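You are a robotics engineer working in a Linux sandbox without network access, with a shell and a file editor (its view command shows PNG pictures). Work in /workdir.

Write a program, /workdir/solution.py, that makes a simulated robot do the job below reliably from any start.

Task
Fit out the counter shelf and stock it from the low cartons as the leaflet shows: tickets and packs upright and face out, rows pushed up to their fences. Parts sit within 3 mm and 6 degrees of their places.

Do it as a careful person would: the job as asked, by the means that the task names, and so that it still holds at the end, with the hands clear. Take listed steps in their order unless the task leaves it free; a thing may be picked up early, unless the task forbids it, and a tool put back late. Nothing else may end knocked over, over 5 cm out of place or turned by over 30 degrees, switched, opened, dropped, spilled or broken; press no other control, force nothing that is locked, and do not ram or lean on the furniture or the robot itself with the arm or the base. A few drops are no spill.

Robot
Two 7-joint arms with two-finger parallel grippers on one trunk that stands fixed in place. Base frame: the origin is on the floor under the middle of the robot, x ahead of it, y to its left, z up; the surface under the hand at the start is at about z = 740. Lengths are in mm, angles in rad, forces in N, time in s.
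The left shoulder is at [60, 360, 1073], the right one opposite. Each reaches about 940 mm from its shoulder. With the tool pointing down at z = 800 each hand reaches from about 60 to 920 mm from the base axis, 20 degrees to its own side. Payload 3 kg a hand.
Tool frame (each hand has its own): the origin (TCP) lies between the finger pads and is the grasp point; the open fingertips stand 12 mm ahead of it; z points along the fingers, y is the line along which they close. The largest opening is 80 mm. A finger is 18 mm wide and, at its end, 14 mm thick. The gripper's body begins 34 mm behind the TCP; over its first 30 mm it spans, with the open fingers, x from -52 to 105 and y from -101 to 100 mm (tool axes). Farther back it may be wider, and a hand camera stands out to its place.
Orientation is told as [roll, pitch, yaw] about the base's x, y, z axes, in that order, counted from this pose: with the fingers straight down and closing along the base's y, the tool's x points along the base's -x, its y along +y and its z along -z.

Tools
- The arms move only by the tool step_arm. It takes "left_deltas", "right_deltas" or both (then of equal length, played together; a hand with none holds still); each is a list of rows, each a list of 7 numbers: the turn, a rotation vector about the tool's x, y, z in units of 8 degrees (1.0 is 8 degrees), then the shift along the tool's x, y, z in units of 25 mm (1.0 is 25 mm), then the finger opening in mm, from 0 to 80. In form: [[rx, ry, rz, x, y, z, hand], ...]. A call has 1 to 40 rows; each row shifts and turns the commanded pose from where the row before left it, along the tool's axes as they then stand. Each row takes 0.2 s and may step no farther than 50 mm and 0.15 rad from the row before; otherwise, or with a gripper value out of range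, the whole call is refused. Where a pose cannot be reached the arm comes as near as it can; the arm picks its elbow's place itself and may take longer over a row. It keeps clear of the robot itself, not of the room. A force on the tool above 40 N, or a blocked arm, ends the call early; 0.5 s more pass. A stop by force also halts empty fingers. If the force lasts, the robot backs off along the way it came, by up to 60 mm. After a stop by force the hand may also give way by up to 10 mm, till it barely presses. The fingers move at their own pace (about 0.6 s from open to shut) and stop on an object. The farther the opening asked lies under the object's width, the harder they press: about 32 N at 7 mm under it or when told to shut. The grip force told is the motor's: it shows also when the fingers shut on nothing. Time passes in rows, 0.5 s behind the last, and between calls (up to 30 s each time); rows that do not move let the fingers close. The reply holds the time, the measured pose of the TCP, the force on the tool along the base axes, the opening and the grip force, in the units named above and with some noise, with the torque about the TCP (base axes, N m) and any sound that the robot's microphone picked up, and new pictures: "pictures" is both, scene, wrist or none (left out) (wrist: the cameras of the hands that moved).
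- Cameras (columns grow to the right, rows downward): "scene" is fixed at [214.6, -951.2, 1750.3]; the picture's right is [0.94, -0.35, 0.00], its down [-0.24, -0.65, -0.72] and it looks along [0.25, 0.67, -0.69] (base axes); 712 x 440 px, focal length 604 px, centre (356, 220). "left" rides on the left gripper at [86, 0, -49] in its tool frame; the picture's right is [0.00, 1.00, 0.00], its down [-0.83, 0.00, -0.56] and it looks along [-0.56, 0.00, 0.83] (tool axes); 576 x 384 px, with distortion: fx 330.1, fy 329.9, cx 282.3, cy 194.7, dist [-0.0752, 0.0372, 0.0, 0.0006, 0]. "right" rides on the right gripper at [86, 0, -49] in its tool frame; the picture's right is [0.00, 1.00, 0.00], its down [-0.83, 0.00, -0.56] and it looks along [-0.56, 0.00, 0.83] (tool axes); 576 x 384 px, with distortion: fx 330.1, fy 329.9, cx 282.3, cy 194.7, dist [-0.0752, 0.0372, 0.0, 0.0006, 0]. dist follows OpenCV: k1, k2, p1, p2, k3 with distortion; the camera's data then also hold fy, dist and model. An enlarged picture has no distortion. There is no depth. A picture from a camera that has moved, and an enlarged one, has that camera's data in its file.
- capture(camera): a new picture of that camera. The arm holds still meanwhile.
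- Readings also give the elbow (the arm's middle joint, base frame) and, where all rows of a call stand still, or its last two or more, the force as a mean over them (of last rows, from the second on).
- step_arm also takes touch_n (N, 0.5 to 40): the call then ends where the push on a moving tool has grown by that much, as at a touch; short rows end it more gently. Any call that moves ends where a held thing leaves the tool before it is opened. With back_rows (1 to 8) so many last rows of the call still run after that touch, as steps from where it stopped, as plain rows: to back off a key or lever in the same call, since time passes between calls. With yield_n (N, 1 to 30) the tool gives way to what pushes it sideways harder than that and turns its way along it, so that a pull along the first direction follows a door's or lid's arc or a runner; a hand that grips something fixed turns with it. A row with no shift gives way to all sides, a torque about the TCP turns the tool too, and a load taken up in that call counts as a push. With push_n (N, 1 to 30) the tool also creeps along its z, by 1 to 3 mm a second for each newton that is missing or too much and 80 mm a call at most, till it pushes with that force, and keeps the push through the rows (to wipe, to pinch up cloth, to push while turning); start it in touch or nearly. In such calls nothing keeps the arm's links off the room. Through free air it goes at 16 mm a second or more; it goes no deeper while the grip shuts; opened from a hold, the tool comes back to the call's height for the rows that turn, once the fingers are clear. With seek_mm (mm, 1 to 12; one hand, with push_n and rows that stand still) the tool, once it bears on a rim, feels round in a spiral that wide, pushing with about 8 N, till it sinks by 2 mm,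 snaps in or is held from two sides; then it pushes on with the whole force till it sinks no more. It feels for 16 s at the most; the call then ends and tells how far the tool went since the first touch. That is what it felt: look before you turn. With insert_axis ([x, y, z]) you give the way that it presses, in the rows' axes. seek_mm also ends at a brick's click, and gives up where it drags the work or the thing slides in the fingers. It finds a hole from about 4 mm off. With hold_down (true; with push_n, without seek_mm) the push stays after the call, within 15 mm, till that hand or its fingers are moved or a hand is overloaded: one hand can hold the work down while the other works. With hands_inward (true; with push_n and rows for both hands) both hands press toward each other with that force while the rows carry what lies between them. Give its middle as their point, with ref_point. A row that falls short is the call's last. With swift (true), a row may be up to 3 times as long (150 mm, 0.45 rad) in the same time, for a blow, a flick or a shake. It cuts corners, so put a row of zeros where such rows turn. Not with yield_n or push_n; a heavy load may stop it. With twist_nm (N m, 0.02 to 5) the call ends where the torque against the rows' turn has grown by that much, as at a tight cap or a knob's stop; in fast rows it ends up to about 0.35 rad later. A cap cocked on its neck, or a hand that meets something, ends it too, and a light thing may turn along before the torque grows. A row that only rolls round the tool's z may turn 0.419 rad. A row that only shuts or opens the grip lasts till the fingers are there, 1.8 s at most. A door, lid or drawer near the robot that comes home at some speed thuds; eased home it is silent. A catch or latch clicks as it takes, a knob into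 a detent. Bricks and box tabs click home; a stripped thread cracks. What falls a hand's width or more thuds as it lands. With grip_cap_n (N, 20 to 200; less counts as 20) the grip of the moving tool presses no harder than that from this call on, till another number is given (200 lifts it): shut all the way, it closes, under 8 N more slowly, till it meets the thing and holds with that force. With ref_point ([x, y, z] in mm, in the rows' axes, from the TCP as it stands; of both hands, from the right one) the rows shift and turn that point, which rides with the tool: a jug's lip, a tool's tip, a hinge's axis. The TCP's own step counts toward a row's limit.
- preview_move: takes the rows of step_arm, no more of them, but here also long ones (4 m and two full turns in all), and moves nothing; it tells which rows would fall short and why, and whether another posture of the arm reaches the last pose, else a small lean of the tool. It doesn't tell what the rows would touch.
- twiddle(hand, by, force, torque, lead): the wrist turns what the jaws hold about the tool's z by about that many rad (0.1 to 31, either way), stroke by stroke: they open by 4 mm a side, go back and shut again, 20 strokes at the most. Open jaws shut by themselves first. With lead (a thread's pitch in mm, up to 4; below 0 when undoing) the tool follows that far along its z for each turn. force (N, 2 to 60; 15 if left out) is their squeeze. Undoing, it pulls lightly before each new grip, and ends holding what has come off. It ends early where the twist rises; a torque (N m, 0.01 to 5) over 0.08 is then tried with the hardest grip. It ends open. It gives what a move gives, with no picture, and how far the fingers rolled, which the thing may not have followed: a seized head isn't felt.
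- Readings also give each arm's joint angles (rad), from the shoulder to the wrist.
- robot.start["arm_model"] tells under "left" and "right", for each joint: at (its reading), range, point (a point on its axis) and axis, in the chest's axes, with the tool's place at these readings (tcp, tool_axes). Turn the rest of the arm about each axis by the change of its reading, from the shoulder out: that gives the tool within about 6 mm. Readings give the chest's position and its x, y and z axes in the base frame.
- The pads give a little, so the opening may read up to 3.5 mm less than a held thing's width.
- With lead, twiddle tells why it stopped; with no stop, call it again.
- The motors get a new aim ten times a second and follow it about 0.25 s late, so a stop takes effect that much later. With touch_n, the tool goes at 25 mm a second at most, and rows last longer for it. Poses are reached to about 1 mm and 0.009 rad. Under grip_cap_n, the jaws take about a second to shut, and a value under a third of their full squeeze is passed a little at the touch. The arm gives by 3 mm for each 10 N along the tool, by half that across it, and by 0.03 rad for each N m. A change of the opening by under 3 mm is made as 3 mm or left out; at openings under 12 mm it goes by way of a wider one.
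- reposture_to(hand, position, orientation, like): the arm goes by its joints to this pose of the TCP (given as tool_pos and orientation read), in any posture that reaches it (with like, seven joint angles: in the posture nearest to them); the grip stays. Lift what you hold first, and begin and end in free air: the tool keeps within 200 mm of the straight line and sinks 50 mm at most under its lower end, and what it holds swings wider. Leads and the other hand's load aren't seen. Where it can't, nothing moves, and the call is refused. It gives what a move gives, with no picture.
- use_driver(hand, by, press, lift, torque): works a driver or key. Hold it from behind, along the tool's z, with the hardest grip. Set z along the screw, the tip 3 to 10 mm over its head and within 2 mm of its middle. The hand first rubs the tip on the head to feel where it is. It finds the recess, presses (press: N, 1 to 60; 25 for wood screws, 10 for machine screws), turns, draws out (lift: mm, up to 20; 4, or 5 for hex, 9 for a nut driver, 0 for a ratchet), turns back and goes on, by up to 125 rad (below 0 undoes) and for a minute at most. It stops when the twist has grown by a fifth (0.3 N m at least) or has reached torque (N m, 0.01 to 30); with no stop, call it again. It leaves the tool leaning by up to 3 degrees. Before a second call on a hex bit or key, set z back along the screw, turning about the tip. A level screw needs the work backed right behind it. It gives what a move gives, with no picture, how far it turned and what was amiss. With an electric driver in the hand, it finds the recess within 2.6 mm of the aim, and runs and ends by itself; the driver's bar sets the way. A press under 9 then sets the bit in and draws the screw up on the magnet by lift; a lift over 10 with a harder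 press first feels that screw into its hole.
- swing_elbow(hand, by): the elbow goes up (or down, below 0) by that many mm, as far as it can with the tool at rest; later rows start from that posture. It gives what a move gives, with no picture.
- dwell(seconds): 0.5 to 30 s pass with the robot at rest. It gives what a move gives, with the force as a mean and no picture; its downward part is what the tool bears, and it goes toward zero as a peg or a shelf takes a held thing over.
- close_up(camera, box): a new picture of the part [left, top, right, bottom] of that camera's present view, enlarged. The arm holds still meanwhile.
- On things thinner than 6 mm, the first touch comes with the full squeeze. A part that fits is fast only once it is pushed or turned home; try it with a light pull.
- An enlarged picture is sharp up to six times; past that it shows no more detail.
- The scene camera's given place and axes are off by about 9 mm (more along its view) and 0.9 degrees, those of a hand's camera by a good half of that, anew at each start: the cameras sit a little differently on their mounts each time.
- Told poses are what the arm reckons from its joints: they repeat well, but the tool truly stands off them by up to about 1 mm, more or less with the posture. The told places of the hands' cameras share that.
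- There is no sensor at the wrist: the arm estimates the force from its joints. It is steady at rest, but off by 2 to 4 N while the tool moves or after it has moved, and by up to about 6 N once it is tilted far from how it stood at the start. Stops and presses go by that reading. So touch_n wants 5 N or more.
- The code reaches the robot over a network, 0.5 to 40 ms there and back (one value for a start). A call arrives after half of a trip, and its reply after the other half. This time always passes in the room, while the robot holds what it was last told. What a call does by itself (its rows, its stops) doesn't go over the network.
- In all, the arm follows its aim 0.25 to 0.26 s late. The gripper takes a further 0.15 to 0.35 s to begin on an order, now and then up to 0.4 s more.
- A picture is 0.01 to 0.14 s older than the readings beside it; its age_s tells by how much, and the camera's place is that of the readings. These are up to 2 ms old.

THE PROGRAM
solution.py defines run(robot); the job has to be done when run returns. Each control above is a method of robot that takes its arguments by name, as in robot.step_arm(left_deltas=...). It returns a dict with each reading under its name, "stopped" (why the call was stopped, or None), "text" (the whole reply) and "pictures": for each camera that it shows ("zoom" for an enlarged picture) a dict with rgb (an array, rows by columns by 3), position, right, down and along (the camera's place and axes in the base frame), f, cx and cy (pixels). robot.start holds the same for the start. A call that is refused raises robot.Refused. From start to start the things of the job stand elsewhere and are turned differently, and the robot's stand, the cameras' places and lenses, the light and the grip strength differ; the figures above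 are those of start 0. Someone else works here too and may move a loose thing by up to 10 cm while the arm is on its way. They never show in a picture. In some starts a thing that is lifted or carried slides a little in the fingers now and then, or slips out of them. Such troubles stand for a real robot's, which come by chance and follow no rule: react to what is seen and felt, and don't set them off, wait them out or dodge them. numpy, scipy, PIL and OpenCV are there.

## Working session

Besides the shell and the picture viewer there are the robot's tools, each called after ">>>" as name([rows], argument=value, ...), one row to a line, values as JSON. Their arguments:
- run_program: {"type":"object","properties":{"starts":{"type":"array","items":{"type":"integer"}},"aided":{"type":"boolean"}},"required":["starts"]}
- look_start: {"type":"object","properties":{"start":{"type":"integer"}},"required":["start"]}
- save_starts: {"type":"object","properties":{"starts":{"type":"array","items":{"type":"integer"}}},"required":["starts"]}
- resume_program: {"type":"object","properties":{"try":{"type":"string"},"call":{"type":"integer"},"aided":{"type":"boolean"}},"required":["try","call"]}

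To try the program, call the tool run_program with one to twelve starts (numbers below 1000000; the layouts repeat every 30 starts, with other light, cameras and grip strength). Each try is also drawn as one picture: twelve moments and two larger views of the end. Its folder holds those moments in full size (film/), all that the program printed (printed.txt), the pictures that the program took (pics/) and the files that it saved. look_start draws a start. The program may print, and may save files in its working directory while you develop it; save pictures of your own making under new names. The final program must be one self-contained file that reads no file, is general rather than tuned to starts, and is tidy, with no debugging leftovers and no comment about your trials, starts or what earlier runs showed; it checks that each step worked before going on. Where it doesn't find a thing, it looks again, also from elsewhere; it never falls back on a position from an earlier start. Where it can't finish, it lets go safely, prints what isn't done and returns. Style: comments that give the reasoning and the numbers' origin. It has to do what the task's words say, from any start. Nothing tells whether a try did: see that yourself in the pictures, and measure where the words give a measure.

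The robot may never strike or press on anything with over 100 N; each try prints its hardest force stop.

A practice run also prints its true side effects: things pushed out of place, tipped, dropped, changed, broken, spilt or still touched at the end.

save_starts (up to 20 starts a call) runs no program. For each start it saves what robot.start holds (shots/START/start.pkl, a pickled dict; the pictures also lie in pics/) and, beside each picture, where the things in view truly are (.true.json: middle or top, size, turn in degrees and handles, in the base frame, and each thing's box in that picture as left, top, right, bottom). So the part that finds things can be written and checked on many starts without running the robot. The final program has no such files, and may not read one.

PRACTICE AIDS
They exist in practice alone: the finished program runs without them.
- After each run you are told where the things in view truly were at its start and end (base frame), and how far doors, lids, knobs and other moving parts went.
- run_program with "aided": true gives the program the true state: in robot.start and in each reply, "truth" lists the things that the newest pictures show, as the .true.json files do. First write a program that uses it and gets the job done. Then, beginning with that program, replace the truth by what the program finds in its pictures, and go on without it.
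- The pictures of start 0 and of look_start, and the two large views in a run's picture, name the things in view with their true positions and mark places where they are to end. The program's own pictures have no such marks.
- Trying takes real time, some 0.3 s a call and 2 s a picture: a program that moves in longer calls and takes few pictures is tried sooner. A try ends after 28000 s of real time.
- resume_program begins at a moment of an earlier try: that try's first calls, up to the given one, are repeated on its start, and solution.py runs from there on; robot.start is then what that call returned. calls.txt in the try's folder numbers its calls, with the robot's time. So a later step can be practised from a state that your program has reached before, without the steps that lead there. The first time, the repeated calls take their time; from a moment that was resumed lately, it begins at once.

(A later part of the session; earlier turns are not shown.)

>>> run_program(starts=[110,111,112,113,114,115,116,117,118,119,120,121])

```text
start 110: the program ran to its end; ended at 982 s after 450 calls; force stops 0; side effects: none; picture: runs/071_start110/film.png
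truly, at the start (base frame, mm): lane divider middle [360.0, 32.0, 774.0], turned -90.0 degrees; lane divider middle [362.0, -168.0, 774.0], turned -90.0 degrees; lane divider middle [391.0, 32.0, 774.0], turned -90.0 degrees; lane divider middle [393.0, -168.0, 774.0], turned -90.0 degrees; long front fence middle [329.0, 81.0, 767.0], turned -90.0 degrees; blue price ticket middle [300.0, -193.0, 771.0], turned -90.0 degrees; short front fence middle [330.0, -68.0, 767.0], turned -90.0 degrees; yellow price ticket middle [298.0, 57.0, 771.0], turned -90.0 degrees; long front fence middle [331.0, -217.0, 767.0], turned -90.0 degrees; purple price ticket middle [299.0, -68.0, 771.0], turned -90.0 degrees; lavender wipes pack middle [341.0, 309.0, 787.0], turned -89.0 degrees; pocket wipes pack middle [404.0, 308.0, 777.0], turned -92.0 degrees; travel wipes pack middle [467.0, 308.0, 776.0], turned -89.0 degrees; lavender wipes pack middle [530.0, 307.0, 787.0], turned 89.0 degrees; pocket wipes pack middle [593.0, 306.0, 777.0], turned -88.0 degrees; lavender wipes pack middle [408.0, -395.0, 787.0], turned -90.0 degrees
truly, at the end (base frame, mm): lane divider middle [541.0, 154.0, 784.0], turned 0.0 degrees; lane divider middle [542.0, -105.0, 784.0], turned -180.0 degrees; lane divider middle [542.0, 6.0, 784.0], turned 0.0 degrees; lane divider middle [542.0, -254.0, 784.0], turned -180.0 degrees; long front fence middle [464.0, 80.0, 777.0], turned -90.0 degrees; blue price ticket middle [440.0, 80.0, 781.0], turned -90.0 degrees; short front fence middle [464.0, -49.0, 777.0], turned -90.0 degrees; yellow price ticket middle [440.0, -50.0, 781.0], turned -90.0 degrees; long front fence middle [464.0, -180.0, 777.0], turned -90.0 degrees; purple price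 ticket middle [440.0, -180.0, 781.0], turned -90.0 degrees; lavender wipes pack middle [513.0, -180.0, 811.0], turned -90.0 degrees; pocket wipes pack middle [483.0, -49.0, 801.0], turned -90.0 degrees; travel wipes pack middle [559.0, 80.0, 800.0], turned -90.0 degrees; lavender wipes pack middle [483.0, -179.0, 811.0], turned -90.0 degrees; pocket wipes pack middle [517.0, -49.0, 801.0], turned -90.0 degrees; travel wipes pack middle [520.0, 80.0, 800.0], turned -90.0 degrees

start 111: the program ran to its end; ended at 929 s after 443 calls; force stops 0; side effects: none; picture: runs/071_start111/film.png
truly, at the start (base frame, mm): lane divider middle [348.0, 200.0, 774.0], turned -90.0 degrees; lane divider middle [348.0, 0.0, 774.0], turned -90.0 degrees; lane divider middle [379.0, 200.0, 774.0], turned -90.0 degrees; lane divider middle [379.0, 0.0, 774.0], turned -90.0 degrees; long front fence middle [317.0, 250.0, 767.0], turned -90.0 degrees; blue price ticket middle [285.0, -24.0, 771.0], turned -90.0 degrees; short front fence middle [317.0, 101.0, 767.0], turned -90.0 degrees; yellow price ticket middle [286.0, 226.0, 771.0], turned -90.0 degrees; long front fence middle [316.0, -48.0, 767.0], turned -90.0 degrees; purple price ticket middle [286.0, 101.0, 771.0], turned -90.0 degrees; lavender wipes pack middle [394.0, 435.0, 787.0], turned -81.0 degrees; pocket wipes pack middle [456.0, 443.0, 777.0], turned -84.0 degrees; travel wipes pack middle [519.0, 452.0, 776.0], turned -81.0 degrees; lavender wipes pack middle [581.0, 460.0, 787.0], turned 97.0 degrees; pocket wipes pack middle [644.0, 468.0, 777.0], turned -80.0 degrees; travel wipes pack middle [437.0, -222.0, 776.0], turned -88.0 degrees
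truly, at the end (base frame, mm): lane divider middle [542.0, 304.0, 784.0], turned 0.0 degrees; lane divider middle [543.0, 44.0, 784.0], turned 0.0 degrees; lane divider middle [541.0, -104.0, 784.0], turned -180.0 degrees; long front fence middle [464.0, 230.0, 777.0], turned -90.0 degrees; blue price ticket middle [439.0, 231.0, 782.0], turned -90.0 degrees; short front fence middle [464.0, 101.0, 777.0], turned -90.0 degrees; yellow price ticket middle [440.0, 99.0, 781.0], turned -90.0 degrees; long front fence middle [464.0, -30.0, 777.0], turned -90.0 degrees; purple price ticket middle [440.0, -30.0, 781.0], turned -90.0 degrees; lavender wipes pack middle [484.0, -29.0, 811.0], turned -90.0 degrees; pocket wipes pack middle [517.0, 100.0, 801.0], turned -90.0 degrees; travel wipes pack middle [557.0, 229.0, 800.0], turned -90.0 degrees; lavender wipes pack middle [514.0, -30.0, 811.0], turned -90.0 degrees; pocket wipes pack middle [552.0, 101.0, 801.0], turned -90.0 degrees; travel wipes pack middle [484.0, 230.0, 800.0], turned -90.0 degrees; lavender wipes pack middle [544.0, -30.0, 811.0], turned -90.0 degrees

start 112: the program ran to its end; ended at 946 s after 443 calls; force stops 0; side effects: none; picture: runs/071_start112/film.png
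truly, at the start (base frame, mm): lane divider middle [406.0, 193.0, 774.0], turned -87.0 degrees; lane divider middle [418.0, -6.0, 774.0], turned -87.0 degrees; lane divider middle [437.0, 195.0, 774.0], turned -87.0 degrees; lane divider middle [449.0, -5.0, 774.0], turned -87.0 degrees; long front fence middle [372.0, 240.0, 767.0], turned -87.0 degrees; blue price ticket middle [357.0, -35.0, 771.0], turned -87.0 degrees; short front fence middle [381.0, 92.0, 767.0], turned -87.0 degrees; yellow price ticket middle [343.0, 215.0, 771.0], turned -87.0 degrees; long front fence middle [390.0, -57.0, 767.0], turned -87.0 degrees; purple price ticket middle [350.0, 90.0, 771.0], turned -87.0 degrees; lavender wipes pack middle [476.0, 466.0, 787.0], turned -98.0 degrees; pocket wipes pack middle [538.0, 456.0, 777.0], turned -101.0 degrees; travel wipes pack middle [600.0, 446.0, 776.0], turned -98.0 degrees; lavender wipes pack middle [662.0, 435.0, 787.0], turned 80.0 degrees; pocket wipes pack middle [724.0, 425.0, 777.0], turned -97.0 degrees; travel wipes pack middle [378.0, -263.0, 776.0], turned -88.0 degrees
truly, at the end (base frame, mm): lane divider middle [593.0, 156.0, 784.0], turned 0.0 degrees; lane divider middle [593.0, -104.0, 784.0], turned -180.0 degrees; lane divider middle [591.0, 304.0, 784.0], turned 0.0 degrees; lane divider middle [592.0, 44.0, 784.0], turned 0.0 degrees; long front fence middle [514.0, 230.0, 777.0], turned -90.0 degrees; blue price ticket middle [489.0, 230.0, 782.0], turned -90.0 degrees; short front fence middle [514.0, 101.0, 777.0], turned -90.0 degrees; yellow price ticket middle [489.0, 101.0, 782.0], turned -90.0 degrees; long front fence middle [514.0, -30.0, 777.0], turned -90.0 degrees; purple price ticket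 middle [491.0, -29.0, 782.0], turned -90.0 degrees; lavender wipes pack middle [534.0, -30.0, 811.0], turned -90.0 degrees; pocket wipes pack middle [567.0, 100.0, 801.0], turned -90.0 degrees; travel wipes pack middle [608.0, 230.0, 800.0], turned -90.0 degrees; lavender wipes pack middle [564.0, -29.0, 811.0], turned -90.0 degrees; pocket wipes pack middle [603.0, 99.0, 801.0], turned -90.0 degrees; travel wipes pack middle [572.0, 231.0, 800.0], turned -90.0 degrees

start 113: the program ran to its end; ended at 931 s after 439 calls; force stops 0; side effects: none; picture: runs/071_start113/film.png
truly, at the start (base frame, mm): lane divider middle [446.0, 124.0, 774.0], turned -90.0 degrees; lane divider middle [445.0, -76.0, 774.0], turned -90.0 degrees; lane divider middle [477.0, 124.0, 774.0], turned -90.0 degrees; lane divider middle [476.0, -76.0, 774.0], turned -90.0 degrees; long front fence middle [415.0, 174.0, 767.0], turned -90.0 degrees; blue price ticket middle [383.0, -100.0, 771.0], turned -90.0 degrees; short front fence middle [415.0, 25.0, 767.0], turned -90.0 degrees; yellow price ticket middle [384.0, 150.0, 771.0], turned -90.0 degrees; long front fence middle [414.0, -124.0, 767.0], turned -90.0 degrees; purple price ticket middle [384.0, 25.0, 771.0], turned -90.0 degrees; lavender wipes pack middle [477.0, 399.0, 787.0], turned -77.0 degrees; pocket wipes pack middle [539.0, 412.0, 777.0], turned -80.0 degrees; travel wipes pack middle [601.0, 424.0, 776.0], turned -77.0 degrees; lavender wipes pack middle [662.0, 437.0, 787.0], turned 101.0 degrees; pocket wipes pack middle [724.0, 450.0, 777.0], turned -76.0 degrees; travel wipes pack middle [461.0, -313.0, 776.0], turned -87.0 degrees
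truly, at the end (base frame, mm): lane divider middle [642.0, 254.0, 784.0], turned 0.0 degrees; lane divider middle [642.0, -6.0, 784.0], turned 180.0 degrees; lane divider middle [642.0, 108.0, 784.0], turned 0.0 degrees; lane divider middle [642.0, -154.0, 784.0], turned -180.0 degrees; long front fence middle [564.0, 180.0, 777.0], turned -90.0 degrees; blue price ticket middle [540.0, 181.0, 782.0], turned -90.0 degrees; short front fence middle [564.0, 51.0, 777.0], turned -90.0 degrees; yellow price ticket middle [539.0, 50.0, 782.0], turned -90.0 degrees; long front fence middle [564.0, -81.0, 778.0], turned -90.0 degrees; purple price ticket middle [540.0, -80.0, 781.0], turned -90.0 degrees; lavender wipes pack middle [613.0, -81.0, 811.0], turned -90.0 degrees; pocket wipes pack middle [617.0, 50.0, 801.0], turned -90.0 degrees; lavender wipes pack middle [583.0, -80.0, 811.0], turned -90.0 degrees; pocket wipes pack middle [653.0, 49.0, 801.0], turned -90.0 degrees; lavender wipes pack middle [643.0, -80.0, 811.0], turned -90.0 degrees; pocket wipes pack middle [583.0, 49.0, 801.0], turned -90.0 degrees

start 114: the program ran to its end; ended at 1005 s after 466 calls; force stops 0; side effects: none; picture: runs/071_start114/film.png
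truly, at the start (base frame, mm): lane divider middle [365.0, 116.0, 774.0], turned -95.0 degrees; lane divider middle [348.0, -84.0, 774.0], turned -95.0 degrees; lane divider middle [396.0, 113.0, 774.0], turned -95.0 degrees; lane divider middle [379.0, -86.0, 774.0], turned -95.0 degrees; long front fence middle [338.0, 167.0, 767.0], turned -95.0 degrees; blue price ticket middle [284.0, -103.0, 771.0], turned -95.0 degrees; short front fence middle [326.0, 19.0, 767.0], turned -95.0 degrees; long front fence middle [313.0, -130.0, 767.0], turned -95.0 degrees; purple price ticket middle [295.0, 21.0, 771.0], turned -95.0 degrees; lavender wipes pack middle [358.0, 370.0, 787.0], turned -92.0 degrees; pocket wipes pack middle [421.0, 366.0, 777.0], turned -96.0 degrees; travel wipes pack middle [483.0, 362.0, 776.0], turned -93.0 degrees; lavender wipes pack middle [546.0, 358.0, 787.0], turned 85.0 degrees; pocket wipes pack middle [609.0, 354.0, 777.0], turned -92.0 degrees; travel wipes pack middle [355.0, -324.0, 776.0], turned -96.0 degrees; lavender wipes pack middle [418.0, -332.0, 787.0], turned -99.0 degrees
truly, at the end (base frame, mm): lane divider middle [543.0, -56.0, 784.0], turned -180.0 degrees; lane divider middle [542.0, 56.0, 784.0], turned 0.0 degrees; lane divider middle [543.0, -204.0, 784.0], turned -180.0 degrees; long front fence middle [464.0, 130.0, 777.0], turned -90.0 degrees; blue price ticket middle [440.0, 130.0, 782.0], turned -90.0 degrees; short front fence middle [464.0, 0.0, 777.0], turned -90.0 degrees; yellow price ticket middle [440.0, 0.0, 782.0], turned -90.0 degrees; long front fence middle [464.0, -129.0, 777.0], turned -90.0 degrees; purple price ticket middle [441.0, -129.0, 782.0], turned -90.0 degrees; lavender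 wipes pack middle [512.0, -128.0, 811.0], turned -90.0 degrees; pocket wipes pack middle [518.0, -1.0, 801.0], turned -90.0 degrees; lavender wipes pack middle [482.0, -130.0, 811.0], turned -90.0 degrees; pocket wipes pack middle [553.0, 1.0, 801.0], turned -90.0 degrees; lavender wipes pack middle [542.0, -130.0, 811.0], turned -90.0 degrees; pocket wipes pack middle [483.0, 0.0, 801.0], turned -90.0 degrees; lavender wipes pack middle [574.0, -129.0, 811.0], turned -90.0 degrees
Seeing to the lavender pack: it slipped out of the fingers

start 115: the program ran to its end; ended at 965 s after 461 calls; force stops 0; side effects: none; picture: runs/071_start115/film.png
truly, at the start (base frame, mm): lane divider middle [458.0, 95.0, 774.0], turned -88.0 degrees; lane divider middle [465.0, -105.0, 774.0], turned -88.0 degrees; lane divider middle [489.0, 96.0, 774.0], turned -88.0 degrees; lane divider middle [496.0, -103.0, 774.0], turned -88.0 degrees; long front fence middle [425.0, 143.0, 767.0], turned -88.0 degrees; blue price ticket middle [404.0, -132.0, 771.0], turned -88.0 degrees; short front fence middle [431.0, -6.0, 767.0], turned -88.0 degrees; yellow price ticket middle [395.0, 118.0, 771.0], turned -88.0 degrees; long front fence middle [436.0, -155.0, 767.0], turned -88.0 degrees; purple price ticket middle [400.0, -7.0, 771.0], turned -88.0 degrees; lavender wipes pack middle [541.0, 329.0, 787.0], turned -88.0 degrees; pocket wipes pack middle [604.0, 329.0, 777.0], turned -92.0 degrees; travel wipes pack middle [667.0, 329.0, 776.0], turned -89.0 degrees; lavender wipes pack middle [730.0, 330.0, 787.0], turned 89.0 degrees; pocket wipes pack middle [793.0, 330.0, 777.0], turned -88.0 degrees; travel wipes pack middle [553.0, -343.0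, 776.0], turned -86.0 degrees
truly, at the end (base frame, mm): lane divider middle [642.0, 204.0, 784.0], turned 0.0 degrees; lane divider middle [643.0, -204.0, 784.0], turned -180.0 degrees; lane divider middle [642.0, 56.0, 784.0], turned 0.0 degrees; lane divider middle [641.0, -56.0, 784.0], turned 180.0 degrees; long front fence middle [564.0, 130.0, 777.0], turned -90.0 degrees; blue price ticket middle [539.0, 131.0, 782.0], turned -90.0 degrees; short front fence middle [564.0, 0.0, 777.0], turned -90.0 degrees; yellow price ticket middle [540.0, 0.0, 781.0], turned -90.0 degrees; long front fence middle [564.0, -130.0, 777.0], turned -90.0 degrees; purple price ticket middle [540.0, -131.0, 781.0], turned -90.0 degrees; lavender wipes pack middle [583.0, -130.0, 811.0], turned -90.0 degrees; pocket wipes pack middle [584.0, 1.0, 801.0], turned -90.0 degrees; travel wipes pack middle [658.0, 130.0, 800.0], turned -90.0 degrees; lavender wipes pack middle [613.0, -131.0, 811.0], turned -90.0 degrees; pocket wipes pack middle [619.0, 1.0, 801.0], turned -90.0 degrees; travel wipes pack middle [584.0, 129.0, 800.0], turned -90.0 degrees

start 116: the program ran to its end; ended at 940 s after 449 calls; force stops 0; side effects: none; picture: runs/071_start116/film.png
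truly, at the start (base frame, mm): lane divider middle [401.0, 102.0, 774.0], turned -90.0 degrees; lane divider middle [401.0, -98.0, 774.0], turned -90.0 degrees; lane divider middle [432.0, 102.0, 774.0], turned -90.0 degrees; lane divider middle [432.0, -98.0, 774.0], turned -90.0 degrees; long front fence middle [370.0, 151.0, 767.0], turned -90.0 degrees; blue price ticket middle [339.0, -123.0, 771.0], turned -90.0 degrees; short front fence middle [370.0, 2.0, 767.0], turned -90.0 degrees; yellow price ticket middle [339.0, 127.0, 771.0], turned -90.0 degrees; long front fence middle [370.0, -147.0, 767.0], turned -90.0 degrees; purple price ticket middle [339.0, 2.0, 771.0], turned -90.0 degrees; lavender wipes pack middle [366.0, 341.0, 787.0], turned -90.0 degrees; pocket wipes pack middle [429.0, 340.0, 777.0], turned -93.0 degrees; travel wipes pack middle [492.0, 338.0, 776.0], turned -90.0 degrees; lavender wipes pack middle [555.0, 337.0, 787.0], turned 88.0 degrees; pocket wipes pack middle [618.0, 336.0, 777.0], turned -89.0 degrees; travel wipes pack middle [390.0, -330.0, 776.0], turned -87.0 degrees
truly, at the end (base frame, mm): lane divider middle [591.0, 204.0, 784.0], turned 0.0 degrees; lane divider middle [593.0, -56.0, 784.0], turned -180.0 degrees; lane divider middle [593.0, 56.0, 784.0], turned 0.0 degrees; lane divider middle [592.0, -204.0, 784.0], turned -180.0 degrees; long front fence middle [514.0, 130.0, 777.0], turned -90.0 degrees; blue price ticket middle [490.0, 131.0, 781.0], turned -90.0 degrees; short front fence middle [514.0, 0.0, 777.0], turned -90.0 degrees; yellow price ticket middle [490.0, 0.0, 781.0], turned -90.0 degrees; long front fence middle [514.0, -130.0, 777.0], turned -90.0 degrees; purple price ticket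 middle [491.0, -129.0, 782.0], turned -90.0 degrees; lavender wipes pack middle [564.0, -129.0, 811.0], turned -90.0 degrees; pocket wipes pack middle [567.0, 1.0, 801.0], turned -90.0 degrees; travel wipes pack middle [607.0, 129.0, 800.0], turned -90.0 degrees; lavender wipes pack middle [533.0, -129.0, 811.0], turned -90.0 degrees; pocket wipes pack middle [602.0, 0.0, 801.0], turned -90.0 degrees; travel wipes pack middle [570.0, 132.0, 800.0], turned -90.0 degrees

start 117: the program ran to its end; ended at 1041 s after 476 calls; force stops 0; side effects: none; picture: runs/071_start117/film.png
truly, at the start (base frame, mm): lane divider middle [335.0, 163.0, 774.0], turned -90.0 degrees; lane divider middle [336.0, -37.0, 774.0], turned -90.0 degrees; lane divider middle [366.0, 163.0, 774.0], turned -90.0 degrees; lane divider middle [367.0, -37.0, 774.0], turned -90.0 degrees; long front fence middle [304.0, 212.0, 767.0], turned -90.0 degrees; blue price ticket middle [275.0, -62.0, 771.0], turned -90.0 degrees; short front fence middle [305.0, 63.0, 767.0], turned -90.0 degrees; yellow price ticket middle [273.0, 188.0, 771.0], turned -90.0 degrees; long front fence middle [306.0, -86.0, 767.0], turned -90.0 degrees; purple price ticket middle [274.0, 63.0, 771.0], turned -90.0 degrees; lavender wipes pack middle [388.0, 399.0, 787.0], turned -89.0 degrees; pocket wipes pack middle [451.0, 399.0, 777.0], turned -92.0 degrees; travel wipes pack middle [514.0, 399.0, 776.0], turned -89.0 degrees; lavender wipes pack middle [577.0, 399.0, 787.0], turned 89.0 degrees; pocket wipes pack middle [640.0, 399.0, 777.0], turned -88.0 degrees; travel wipes pack middle [356.0, -275.0, 776.0], turned -94.0 degrees
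truly, at the end (base frame, mm): lane divider middle [541.0, 106.0, 784.0], turned 0.0 degrees; lane divider middle [543.0, -5.0, 784.0], turned -180.0 degrees; lane divider middle [542.0, 254.0, 784.0], turned 0.0 degrees; lane divider middle [542.0, -154.0, 784.0], turned -180.0 degrees; long front fence middle [464.0, 180.0, 777.0], turned -90.0 degrees; blue price ticket middle [439.0, 180.0, 782.0], turned -90.0 degrees; short front fence middle [464.0, 51.0, 777.0], turned -90.0 degrees; yellow price ticket middle [440.0, 51.0, 781.0], turned -90.0 degrees; long front fence middle [464.0, -79.0, 777.0], turned -90.0 degrees; purple price ticket middle [441.0, -80.0, 782.0], turned -90.0 degrees; lavender wipes pack middle [483.0, -79.0, 811.0], turned -90.0 degrees; pocket wipes pack middle [517.0, 51.0, 801.0], turned -90.0 degrees; travel wipes pack middle [558.0, 181.0, 800.0], turned -90.0 degrees; lavender wipes pack middle [513.0, -81.0, 811.0], turned -90.0 degrees; pocket wipes pack middle [553.0, 50.0, 801.0], turned -90.0 degrees; travel wipes pack middle [520.0, 180.0, 800.0], turned -90.0 degrees
Setback: it did not go into its slot
Seeing to the yellow ticket: it was put back

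start 118: the program ran to its end; ended at 1244 s after 594 calls; force stops 1, the hardest at 40 N; side effects: none; picture: runs/071_start118/film.png
truly, at the start (base frame, mm): lane divider middle [418.0, 152.0, 774.0], turned -93.0 degrees; lane divider middle [406.0, -48.0, 774.0], turned -93.0 degrees; lane divider middle [449.0, 150.0, 774.0], turned -93.0 degrees; lane divider middle [437.0, -49.0, 774.0], turned -93.0 degrees; long front fence middle [390.0, 203.0, 767.0], turned -93.0 degrees; blue price ticket middle [343.0, -69.0, 771.0], turned -93.0 degrees; short front fence middle [381.0, 54.0, 767.0], turned -93.0 degrees; yellow price ticket middle [358.0, 181.0, 771.0], turned -93.0 degrees; long front fence middle [373.0, -95.0, 767.0], turned -93.0 degrees; purple price ticket middle [350.0, 56.0, 771.0], turned -93.0 degrees; lavender wipes pack middle [453.0, 453.0, 787.0], turned -98.0 degrees; pocket wipes pack middle [515.0, 443.0, 777.0], turned -102.0 degrees; travel wipes pack middle [577.0, 432.0, 776.0], turned -99.0 degrees; lavender wipes pack middle [639.0, 422.0, 787.0], turned 79.0 degrees; pocket wipes pack middle [701.0, 411.0, 777.0], turned -98.0 degrees; travel wipes pack middle [402.0, -277.0, 776.0], turned -91.0 degrees
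truly, at the end (base frame, mm): lane divider middle [591.0, -6.0, 784.0], turned -180.0 degrees; lane divider middle [593.0, 106.0, 784.0], turned 0.0 degrees; lane divider middle [593.0, -154.0, 784.0], turned 180.0 degrees; long front fence middle [514.0, 180.0, 777.0], turned -90.0 degrees; blue price ticket middle [490.0, 181.0, 782.0], turned -90.0 degrees; short front fence middle [514.0, 49.0, 777.0], turned -90.0 degrees; yellow price ticket middle [490.0, 49.0, 781.0], turned -90.0 degrees; long front fence middle [514.0, -80.0, 777.0], turned -90.0 degrees; purple price ticket middle [490.0, -80.0, 781.0], turned -90.0 degrees; lavender wipes pack middle [532.0, -80.0, 811.0], turned -90.0 degrees; pocket wipes pack middle [567.0, 49.0, 801.0], turned -90.0 degrees; lavender wipes pack middle [562.0, -80.0, 811.0], turned -90.0 degrees; pocket wipes pack middle [602.0, 50.0, 801.0], turned -89.0 degrees; lavender wipes pack middle [592.0, -80.0, 811.0], turned -90.0 degrees; pocket wipes pack middle [533.0, 48.0, 801.0], turned -90.0 degrees; lavender wipes pack middle [623.0, -81.0, 811.0], turned -90.0 degrees
Seeing to the yellow ticket: it slipped out of the fingers
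Setback: the fingers did not get round it
Setback: the fingers did not get round it
Setback: the fingers did not get round it
Setback: it has fallen and could not be stood up

start 119: the program ran to its end; ended at 1135 s after 535 calls; force stops 0; side effects: none; picture: runs/071_start119/film.png
truly, at the start (base frame, mm): lane divider middle [408.0, 28.0, 774.0], turned -91.0 degrees; lane divider middle [406.0, -172.0, 774.0], turned -91.0 degrees; lane divider middle [437.0, -173.0, 774.0], turned -91.0 degrees; long front fence middle [378.0, 77.0, 767.0], turned -91.0 degrees; blue price ticket middle [344.0, -197.0, 771.0], turned -91.0 degrees; yellow price ticket middle [346.0, 53.0, 771.0], turned -91.0 degrees; long front fence middle [375.0, -221.0, 767.0], turned -91.0 degrees; lavender wipes pack middle [442.0, 312.0, 787.0], turned -87.0 degrees; pocket wipes pack middle [505.0, 314.0, 777.0], turned -91.0 degrees; travel wipes pack middle [568.0, 315.0, 776.0], turned -88.0 degrees; lavender wipes pack middle [631.0, 317.0, 787.0], turned 90.0 degrees; pocket wipes pack middle [694.0, 318.0, 777.0], turned -87.0 degrees; travel wipes pack middle [388.0, -409.0, 776.0], turned -85.0 degrees; lavender wipes pack middle [451.0, -405.0, 787.0], turned -88.0 degrees; pocket wipes pack middle [514.0, -401.0, 777.0], turned 95.0 degrees; travel wipes pack middle [576.0, -397.0, 776.0], turned -87.0 degrees
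truly, at the end (base frame, mm): lane divider middle [592.0, 154.0, 784.0], turned 0.0 degrees; lane divider middle [592.0, -254.0, 784.0], turned 180.0 degrees; lane divider middle [592.0, 6.0, 784.0], turned 0.0 degrees; lane divider middle [593.0, -106.0, 784.0], turned 180.0 degrees; long front fence middle [514.0, -180.0, 778.0], turned -90.0 degrees; blue price ticket middle [490.0, 80.0, 781.0], turned -90.0 degrees; short front fence middle [514.0, -50.0, 777.0], turned -90.0 degrees; yellow price ticket middle [489.0, -50.0, 782.0], turned -90.0 degrees; long front fence middle [515.0, 80.0, 778.0], turned -90.0 degrees; purple price ticket middle [491.0, -180.0, 782.0], turned -90.0 degrees; lavender wipes pack middle [532.0, -180.0, 811.0], turned -90.0 degrees; pocket wipes pack middle [533.0, -50.0, 801.0], turned -90.0 degrees; travel wipes pack middle [607.0, 78.0, 800.0], turned -90.0 degrees; lavender wipes pack middle [562.0, -179.0, 811.0], turned -90.0 degrees; pocket wipes pack middle [567.0, -50.0, 801.0], turned -90.0 degrees; travel wipes pack middle [571.0, 79.0, 800.0], turned -90.0 degrees
Seeing to the long fence: it slipped out of the fingers
Seeing to the long fence: the fingers did not close on it

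start 120: the program ran to its end; ended at 975 s after 448 calls; force stops 0; side effects: none; picture: runs/071_start120/film.png
truly, at the start (base frame, mm): lane divider middle [515.0, 76.0, 774.0], turned -90.0 degrees; lane divider middle [513.0, -124.0, 774.0], turned -90.0 degrees; lane divider middle [546.0, 76.0, 774.0], turned -90.0 degrees; lane divider middle [544.0, -124.0, 774.0], turned -90.0 degrees; long front fence middle [484.0, 125.0, 767.0], turned -90.0 degrees; blue price ticket middle [451.0, -149.0, 771.0], turned -90.0 degrees; short front fence middle [483.0, -24.0, 767.0], turned -90.0 degrees; yellow price ticket middle [453.0, 101.0, 771.0], turned -90.0 degrees; long front fence middle [482.0, -173.0, 767.0], turned -90.0 degrees; purple price ticket middle [452.0, -24.0, 771.0], turned -90.0 degrees; lavender wipes pack middle [527.0, 381.0, 787.0], turned -98.0 degrees; pocket wipes pack middle [589.0, 370.0, 777.0], turned -102.0 degrees; travel wipes pack middle [651.0, 359.0, 776.0], turned -99.0 degrees; lavender wipes pack middle [713.0, 349.0, 787.0], turned 79.0 degrees; pocket wipes pack middle [775.0, 338.0, 777.0], turned -98.0 degrees; travel wipes pack middle [486.0, -354.0, 776.0], turned -90.0 degrees
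truly, at the end (base frame, mm): lane divider middle [693.0, 204.0, 784.0], turned 0.0 degrees; lane divider middle [693.0, -56.0, 784.0], turned -180.0 degrees; lane divider middle [693.0, 56.0, 784.0], turned 0.0 degrees; lane divider middle [691.0, -204.0, 784.0], turned 180.0 degrees; long front fence middle [614.0, 130.0, 777.0], turned -90.0 degrees; blue price ticket middle [590.0, 130.0, 781.0], turned -91.0 degrees; short front fence middle [614.0, 0.0, 777.0], turned -90.0 degrees; yellow price ticket middle [590.0, 0.0, 781.0], turned -90.0 degrees; long front fence middle [614.0, -129.0, 777.0], turned -90.0 degrees; purple price ticket middle [590.0, -130.0, 782.0], turned -90.0 degrees; lavender wipes pack middle [633.0, -129.0, 811.0], turned -90.0 degrees; pocket wipes pack middle [668.0, -1.0, 801.0], turned -90.0 degrees; travel wipes pack middle [708.0, 130.0, 800.0], turned -90.0 degrees; lavender wipes pack middle [663.0, -129.0, 811.0], turned -90.0 degrees; pocket wipes pack middle [702.0, 0.0, 801.0], turned -90.0 degrees; travel wipes pack middle [670.0, 131.0, 800.0], turned -90.0 degrees

start 121: the program ran to its end; ended at 949 s after 458 calls; force stops 0; side effects: none; picture: runs/071_start121/film.png
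truly, at the start (base frame, mm): lane divider middle [452.0, 52.0, 774.0], turned -92.0 degrees; lane divider middle [444.0, -148.0, 774.0], turned -92.0 degrees; lane divider middle [483.0, 50.0, 774.0], turned -92.0 degrees; lane divider middle [475.0, -149.0, 774.0], turned -92.0 degrees; blue price ticket middle [381.0, -171.0, 771.0], turned -92.0 degrees; short front fence middle [417.0, -47.0, 767.0], turned -92.0 degrees; long front fence middle [411.0, -196.0, 767.0], turned -92.0 degrees; purple price ticket middle [386.0, -46.0, 771.0], turned -92.0 degrees; lavender wipes pack middle [421.0, 322.0, 787.0], turned -98.0 degrees; pocket wipes pack middle [483.0, 311.0, 777.0], turned -102.0 degrees; travel wipes pack middle [545.0, 301.0, 776.0], turned -99.0 degrees; lavender wipes pack middle [607.0, 290.0, 787.0], turned 79.0 degrees; pocket wipes pack middle [669.0, 279.0, 777.0], turned -98.0 degrees; travel wipes pack middle [513.0, -372.0, 776.0], turned -95.0 degrees; lavender wipes pack middle [576.0, -378.0, 787.0], turned -98.0 degrees; pocket wipes pack middle [639.0, -385.0, 777.0], turned 85.0 degrees
truly, at the end (base frame, mm): lane divider middle [642.0, 154.0, 784.0], turned 0.0 degrees; lane divider middle [643.0, -254.0, 784.0], turned -180.0 degrees; lane divider middle [643.0, 6.0, 784.0], turned 0.0 degrees; lane divider middle [642.0, -106.0, 784.0], turned -180.0 degrees; long front fence middle [564.0, 81.0, 777.0], turned -90.0 degrees; blue price ticket middle [540.0, 80.0, 782.0], turned -90.0 degrees; short front fence middle [564.0, -50.0, 777.0], turned -90.0 degrees; yellow price ticket middle [541.0, -50.0, 782.0], turned -90.0 degrees; long front fence middle [564.0, -179.0, 777.0], turned -90.0 degrees; purple price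 ticket middle [540.0, -180.0, 781.0], turned -90.0 degrees; lavender wipes pack middle [613.0, -180.0, 811.0], turned -90.0 degrees; pocket wipes pack middle [583.0, -50.0, 801.0], turned -90.0 degrees; travel wipes pack middle [657.0, 80.0, 800.0], turned -90.0 degrees; lavender wipes pack middle [583.0, -179.0, 811.0], turned -90.0 degrees; pocket wipes pack middle [617.0, -50.0, 801.0], turned -90.0 degrees; travel wipes pack middle [584.0, 80.0, 800.0], turned -90.0 degrees
Seeing to the divider: it slipped out of the fingers
```

```bash
cd /workdir; ls; ls runs | tail -20; ls runs/071_start113; ls runs/071_start113/film; ls runs/071_start113/pics | tail -12; wc solution.py
```

```text
__pycache__
build.sh
dev
pics
runs
shots
solution.py
src
src_bak1
src_bak2
src_bak3
src_bak4
start0
view
069_start103
069_start104
069_start105
069_start106
069_start107
069_start108
069_start109
070_start1037
071_start110
071_start111
071_start112
071_start113
071_start114
071_start115
071_start116
071_start117
071_start118
071_start119
071_start120
071_start121
calls.txt
film
film.png
pics
printed.txt
solution.py
00_0s.png
01_36s.png
02_74s.png
03_110s.png
04_155s.png
05_221s.png
06_309s.png
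07_426s.png
08_590s.png
09_701s.png
10_821s.png
11_931s.png
461_right.json
461_right.png
474_right.json
474_right.png
476_right.json
476_right.png
478_right.json
478_right.png
491_right.json
491_right.png
493_right.json
493_right.png
  2222  14833 115479 solution.py
```

```bash
cd /workdir; for d in runs/071_start*; do echo == $d; cat $d/printed.txt | tail -22; done | head -300
```

```text
== runs/071_start110
== runs/071_start111
== runs/071_start112
== runs/071_start113
== runs/071_start114
Seeing to the lavender pack: it slipped out of the fingers
== runs/071_start115
== runs/071_start116
== runs/071_start117
Setback: it did not go into its slot
Seeing to the yellow ticket: it was put back
== runs/071_start118
Seeing to the yellow ticket: it slipped out of the fingers
Setback: the fingers did not get round it
Setback: the fingers did not get round it
Setback: the fingers did not get round it
Setback: it has fallen and could not be stood up
== runs/071_start119
Seeing to the long fence: it slipped out of the fingers
Seeing to the long fence: the fingers did not close on it
== runs/071_start120
== runs/071_start121
Seeing to the divider: it slipped out of the fingers
```

```bash
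cd /workdir; cmp solution.py runs/071_start118/solution.py && echo same; python3 -c "
from PIL import Image
im=Image.open('runs/071_start118/film.png'); print(im.size)
import glob
im=Image.open(sorted(glob.glob('runs/071_start118/film/*'))[-1]); print(im.size)
"
```

```text
same
(1280, 1000)
(640, 400)
```

View /workdir/runs/071_start118/film.png

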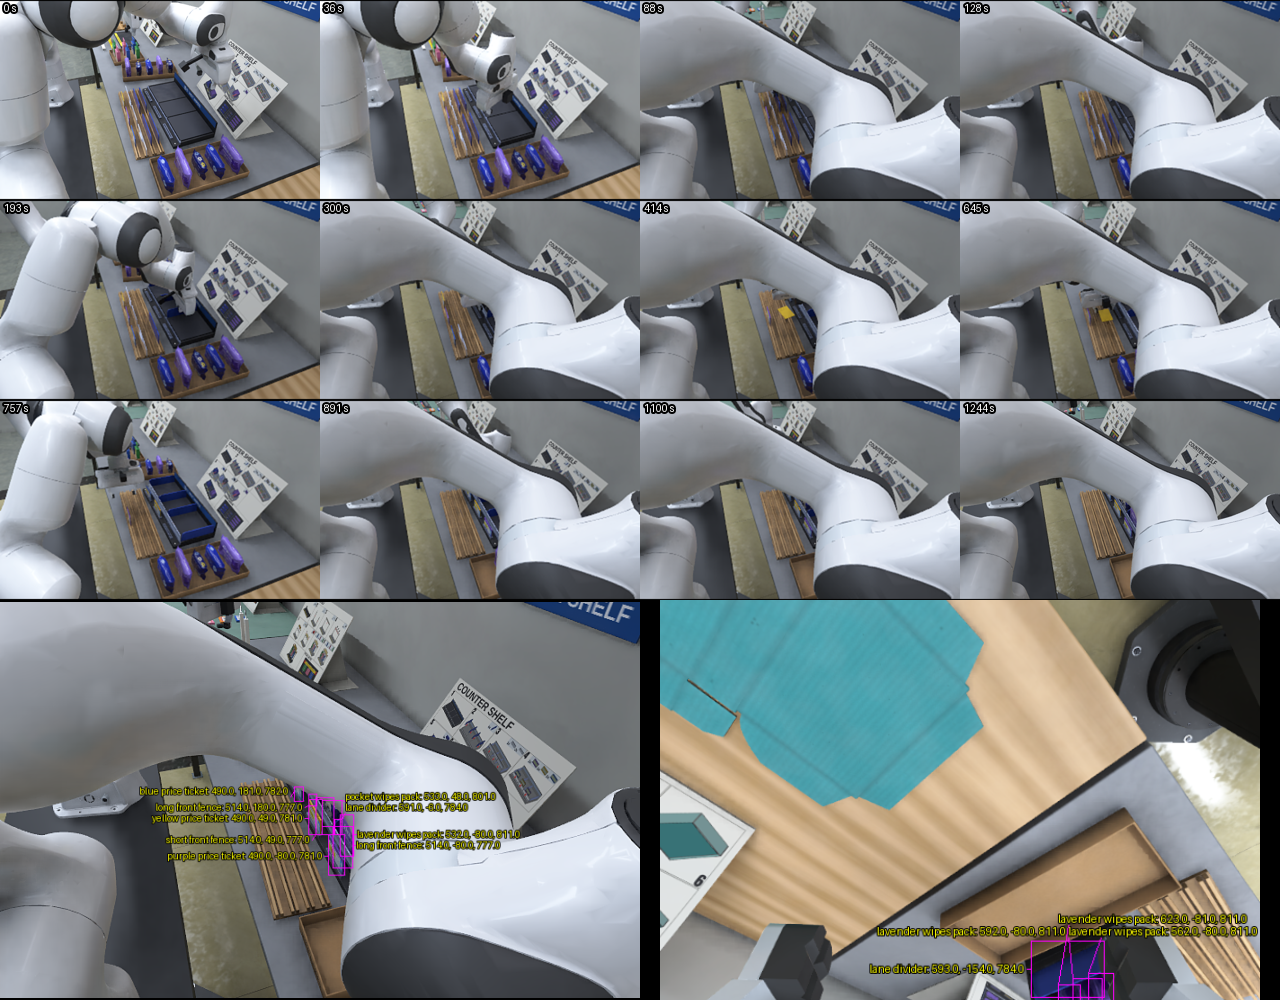

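```bash
cd /workdir; cat dev/lanes.py; cat dev/mo.py; tail -30 runs/071_start118/calls.txt | cut -c1-200; cat runs/071_start118/pics/$(ls runs/071_start118/pics | tail -2 | head -1)
```

```text
exec(open('/workdir/dev/load.py').read())
import re
ims=[]
for d in sorted(glob.glob(f'/workdir/runs/{sys.argv[1]}*')):
    last={}
    for l in open(d+'/log.txt'):
        if l.startswith('====='): k=l.split()[1]
        if l.startswith('row'): last.setdefault(k,[]).append(int(l.split()[1]))
    row=[]
    for kind,y in zip(PACKS,LANES):
        p=load(d,sorted(set(last[kind.name.split()[0]]))[-1]); h=kind.length/2+6
        row.append(p.sample(p.rgb,p.arm.shelf(grid(np.arange(130,-35,-.9),np.arange(y+h,y-h,-.9),kind.height-4)))[0])
    im=np.hstack(row).clip(0,255).astype(np.uint8).copy(); cv2.putText(im,d.split('start')[1],(2,178),0,.6,(255,255,0),2); ims.append(im)
sheet(ims,3)
import sys,glob,cv2,pickle,numpy as np
d=sys.argv[1]; cols=int(sys.argv[2]); ims=[]
for n in sys.argv[3:]:
    if '/' in n: d=n; continue
    im=cv2.imdecode(pickle.load(open(f'{d}/p{int(n):03d}.pkl','rb'))['pic']['rgb'],1); im=cv2.resize(im[::-1,::-1,::-1],(576,384)).copy(); cv2.putText(im,n,(5,375),0,.7,(0,255,255),2); ims.append(im)
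while len(ims)%cols: ims.append(0*ims[0])
cv2.imwrite('view/a.jpg',np.vstack([np.hstack(ims[i:i+cols]) for i in range(0,len(ims),cols)]),[1,92])
565 1185.4 s step_arm
566 1187.5 s step_arm
567 1189.0 s step_arm
568 1191.9 s step_arm
569 1195.9 s step_arm
570 1198.5 s step_arm
571 1199.9 s step_arm
572 1202.4 s step_arm
573 1204.5 s step_arm
574 1205.3 s step_arm
575 1206.6 s step_arm
576 1207.3 s step_arm
577 1209.8 s step_arm
578 1210.5 s step_arm
579 1214.1 s step_arm
580 1217.2 s step_arm
581 1218.5 s step_arm
582 1219.8 s step_arm
583 1221.3 s step_arm
584 1223.8 s step_arm
585 1227.8 s step_arm
586 1230.2 s step_arm
587 1231.7 s step_arm
588 1234.2 s step_arm
589 1236.3 s step_arm
590 1237.0 s step_arm
591 1238.3 s step_arm
592 1239.0 s step_arm
593 1243.2 s step_arm
594 1244.2 s reposture_to
{"position": [559.9, -76.0, 1010.1], "right": [-1.0, -0.0014, -0.0023], "down": [-0.0014, 1.0, -0.0036], "along": [0.0023, -0.0036, -1.0], "f": 330.1, "cx": 282.3, "cy": 194.7, "fy": 329.9, "dist": [-0.0752, 0.0372, 0.0, 0.0006, 0], "model": "radial", "age_s": 0.056}
```

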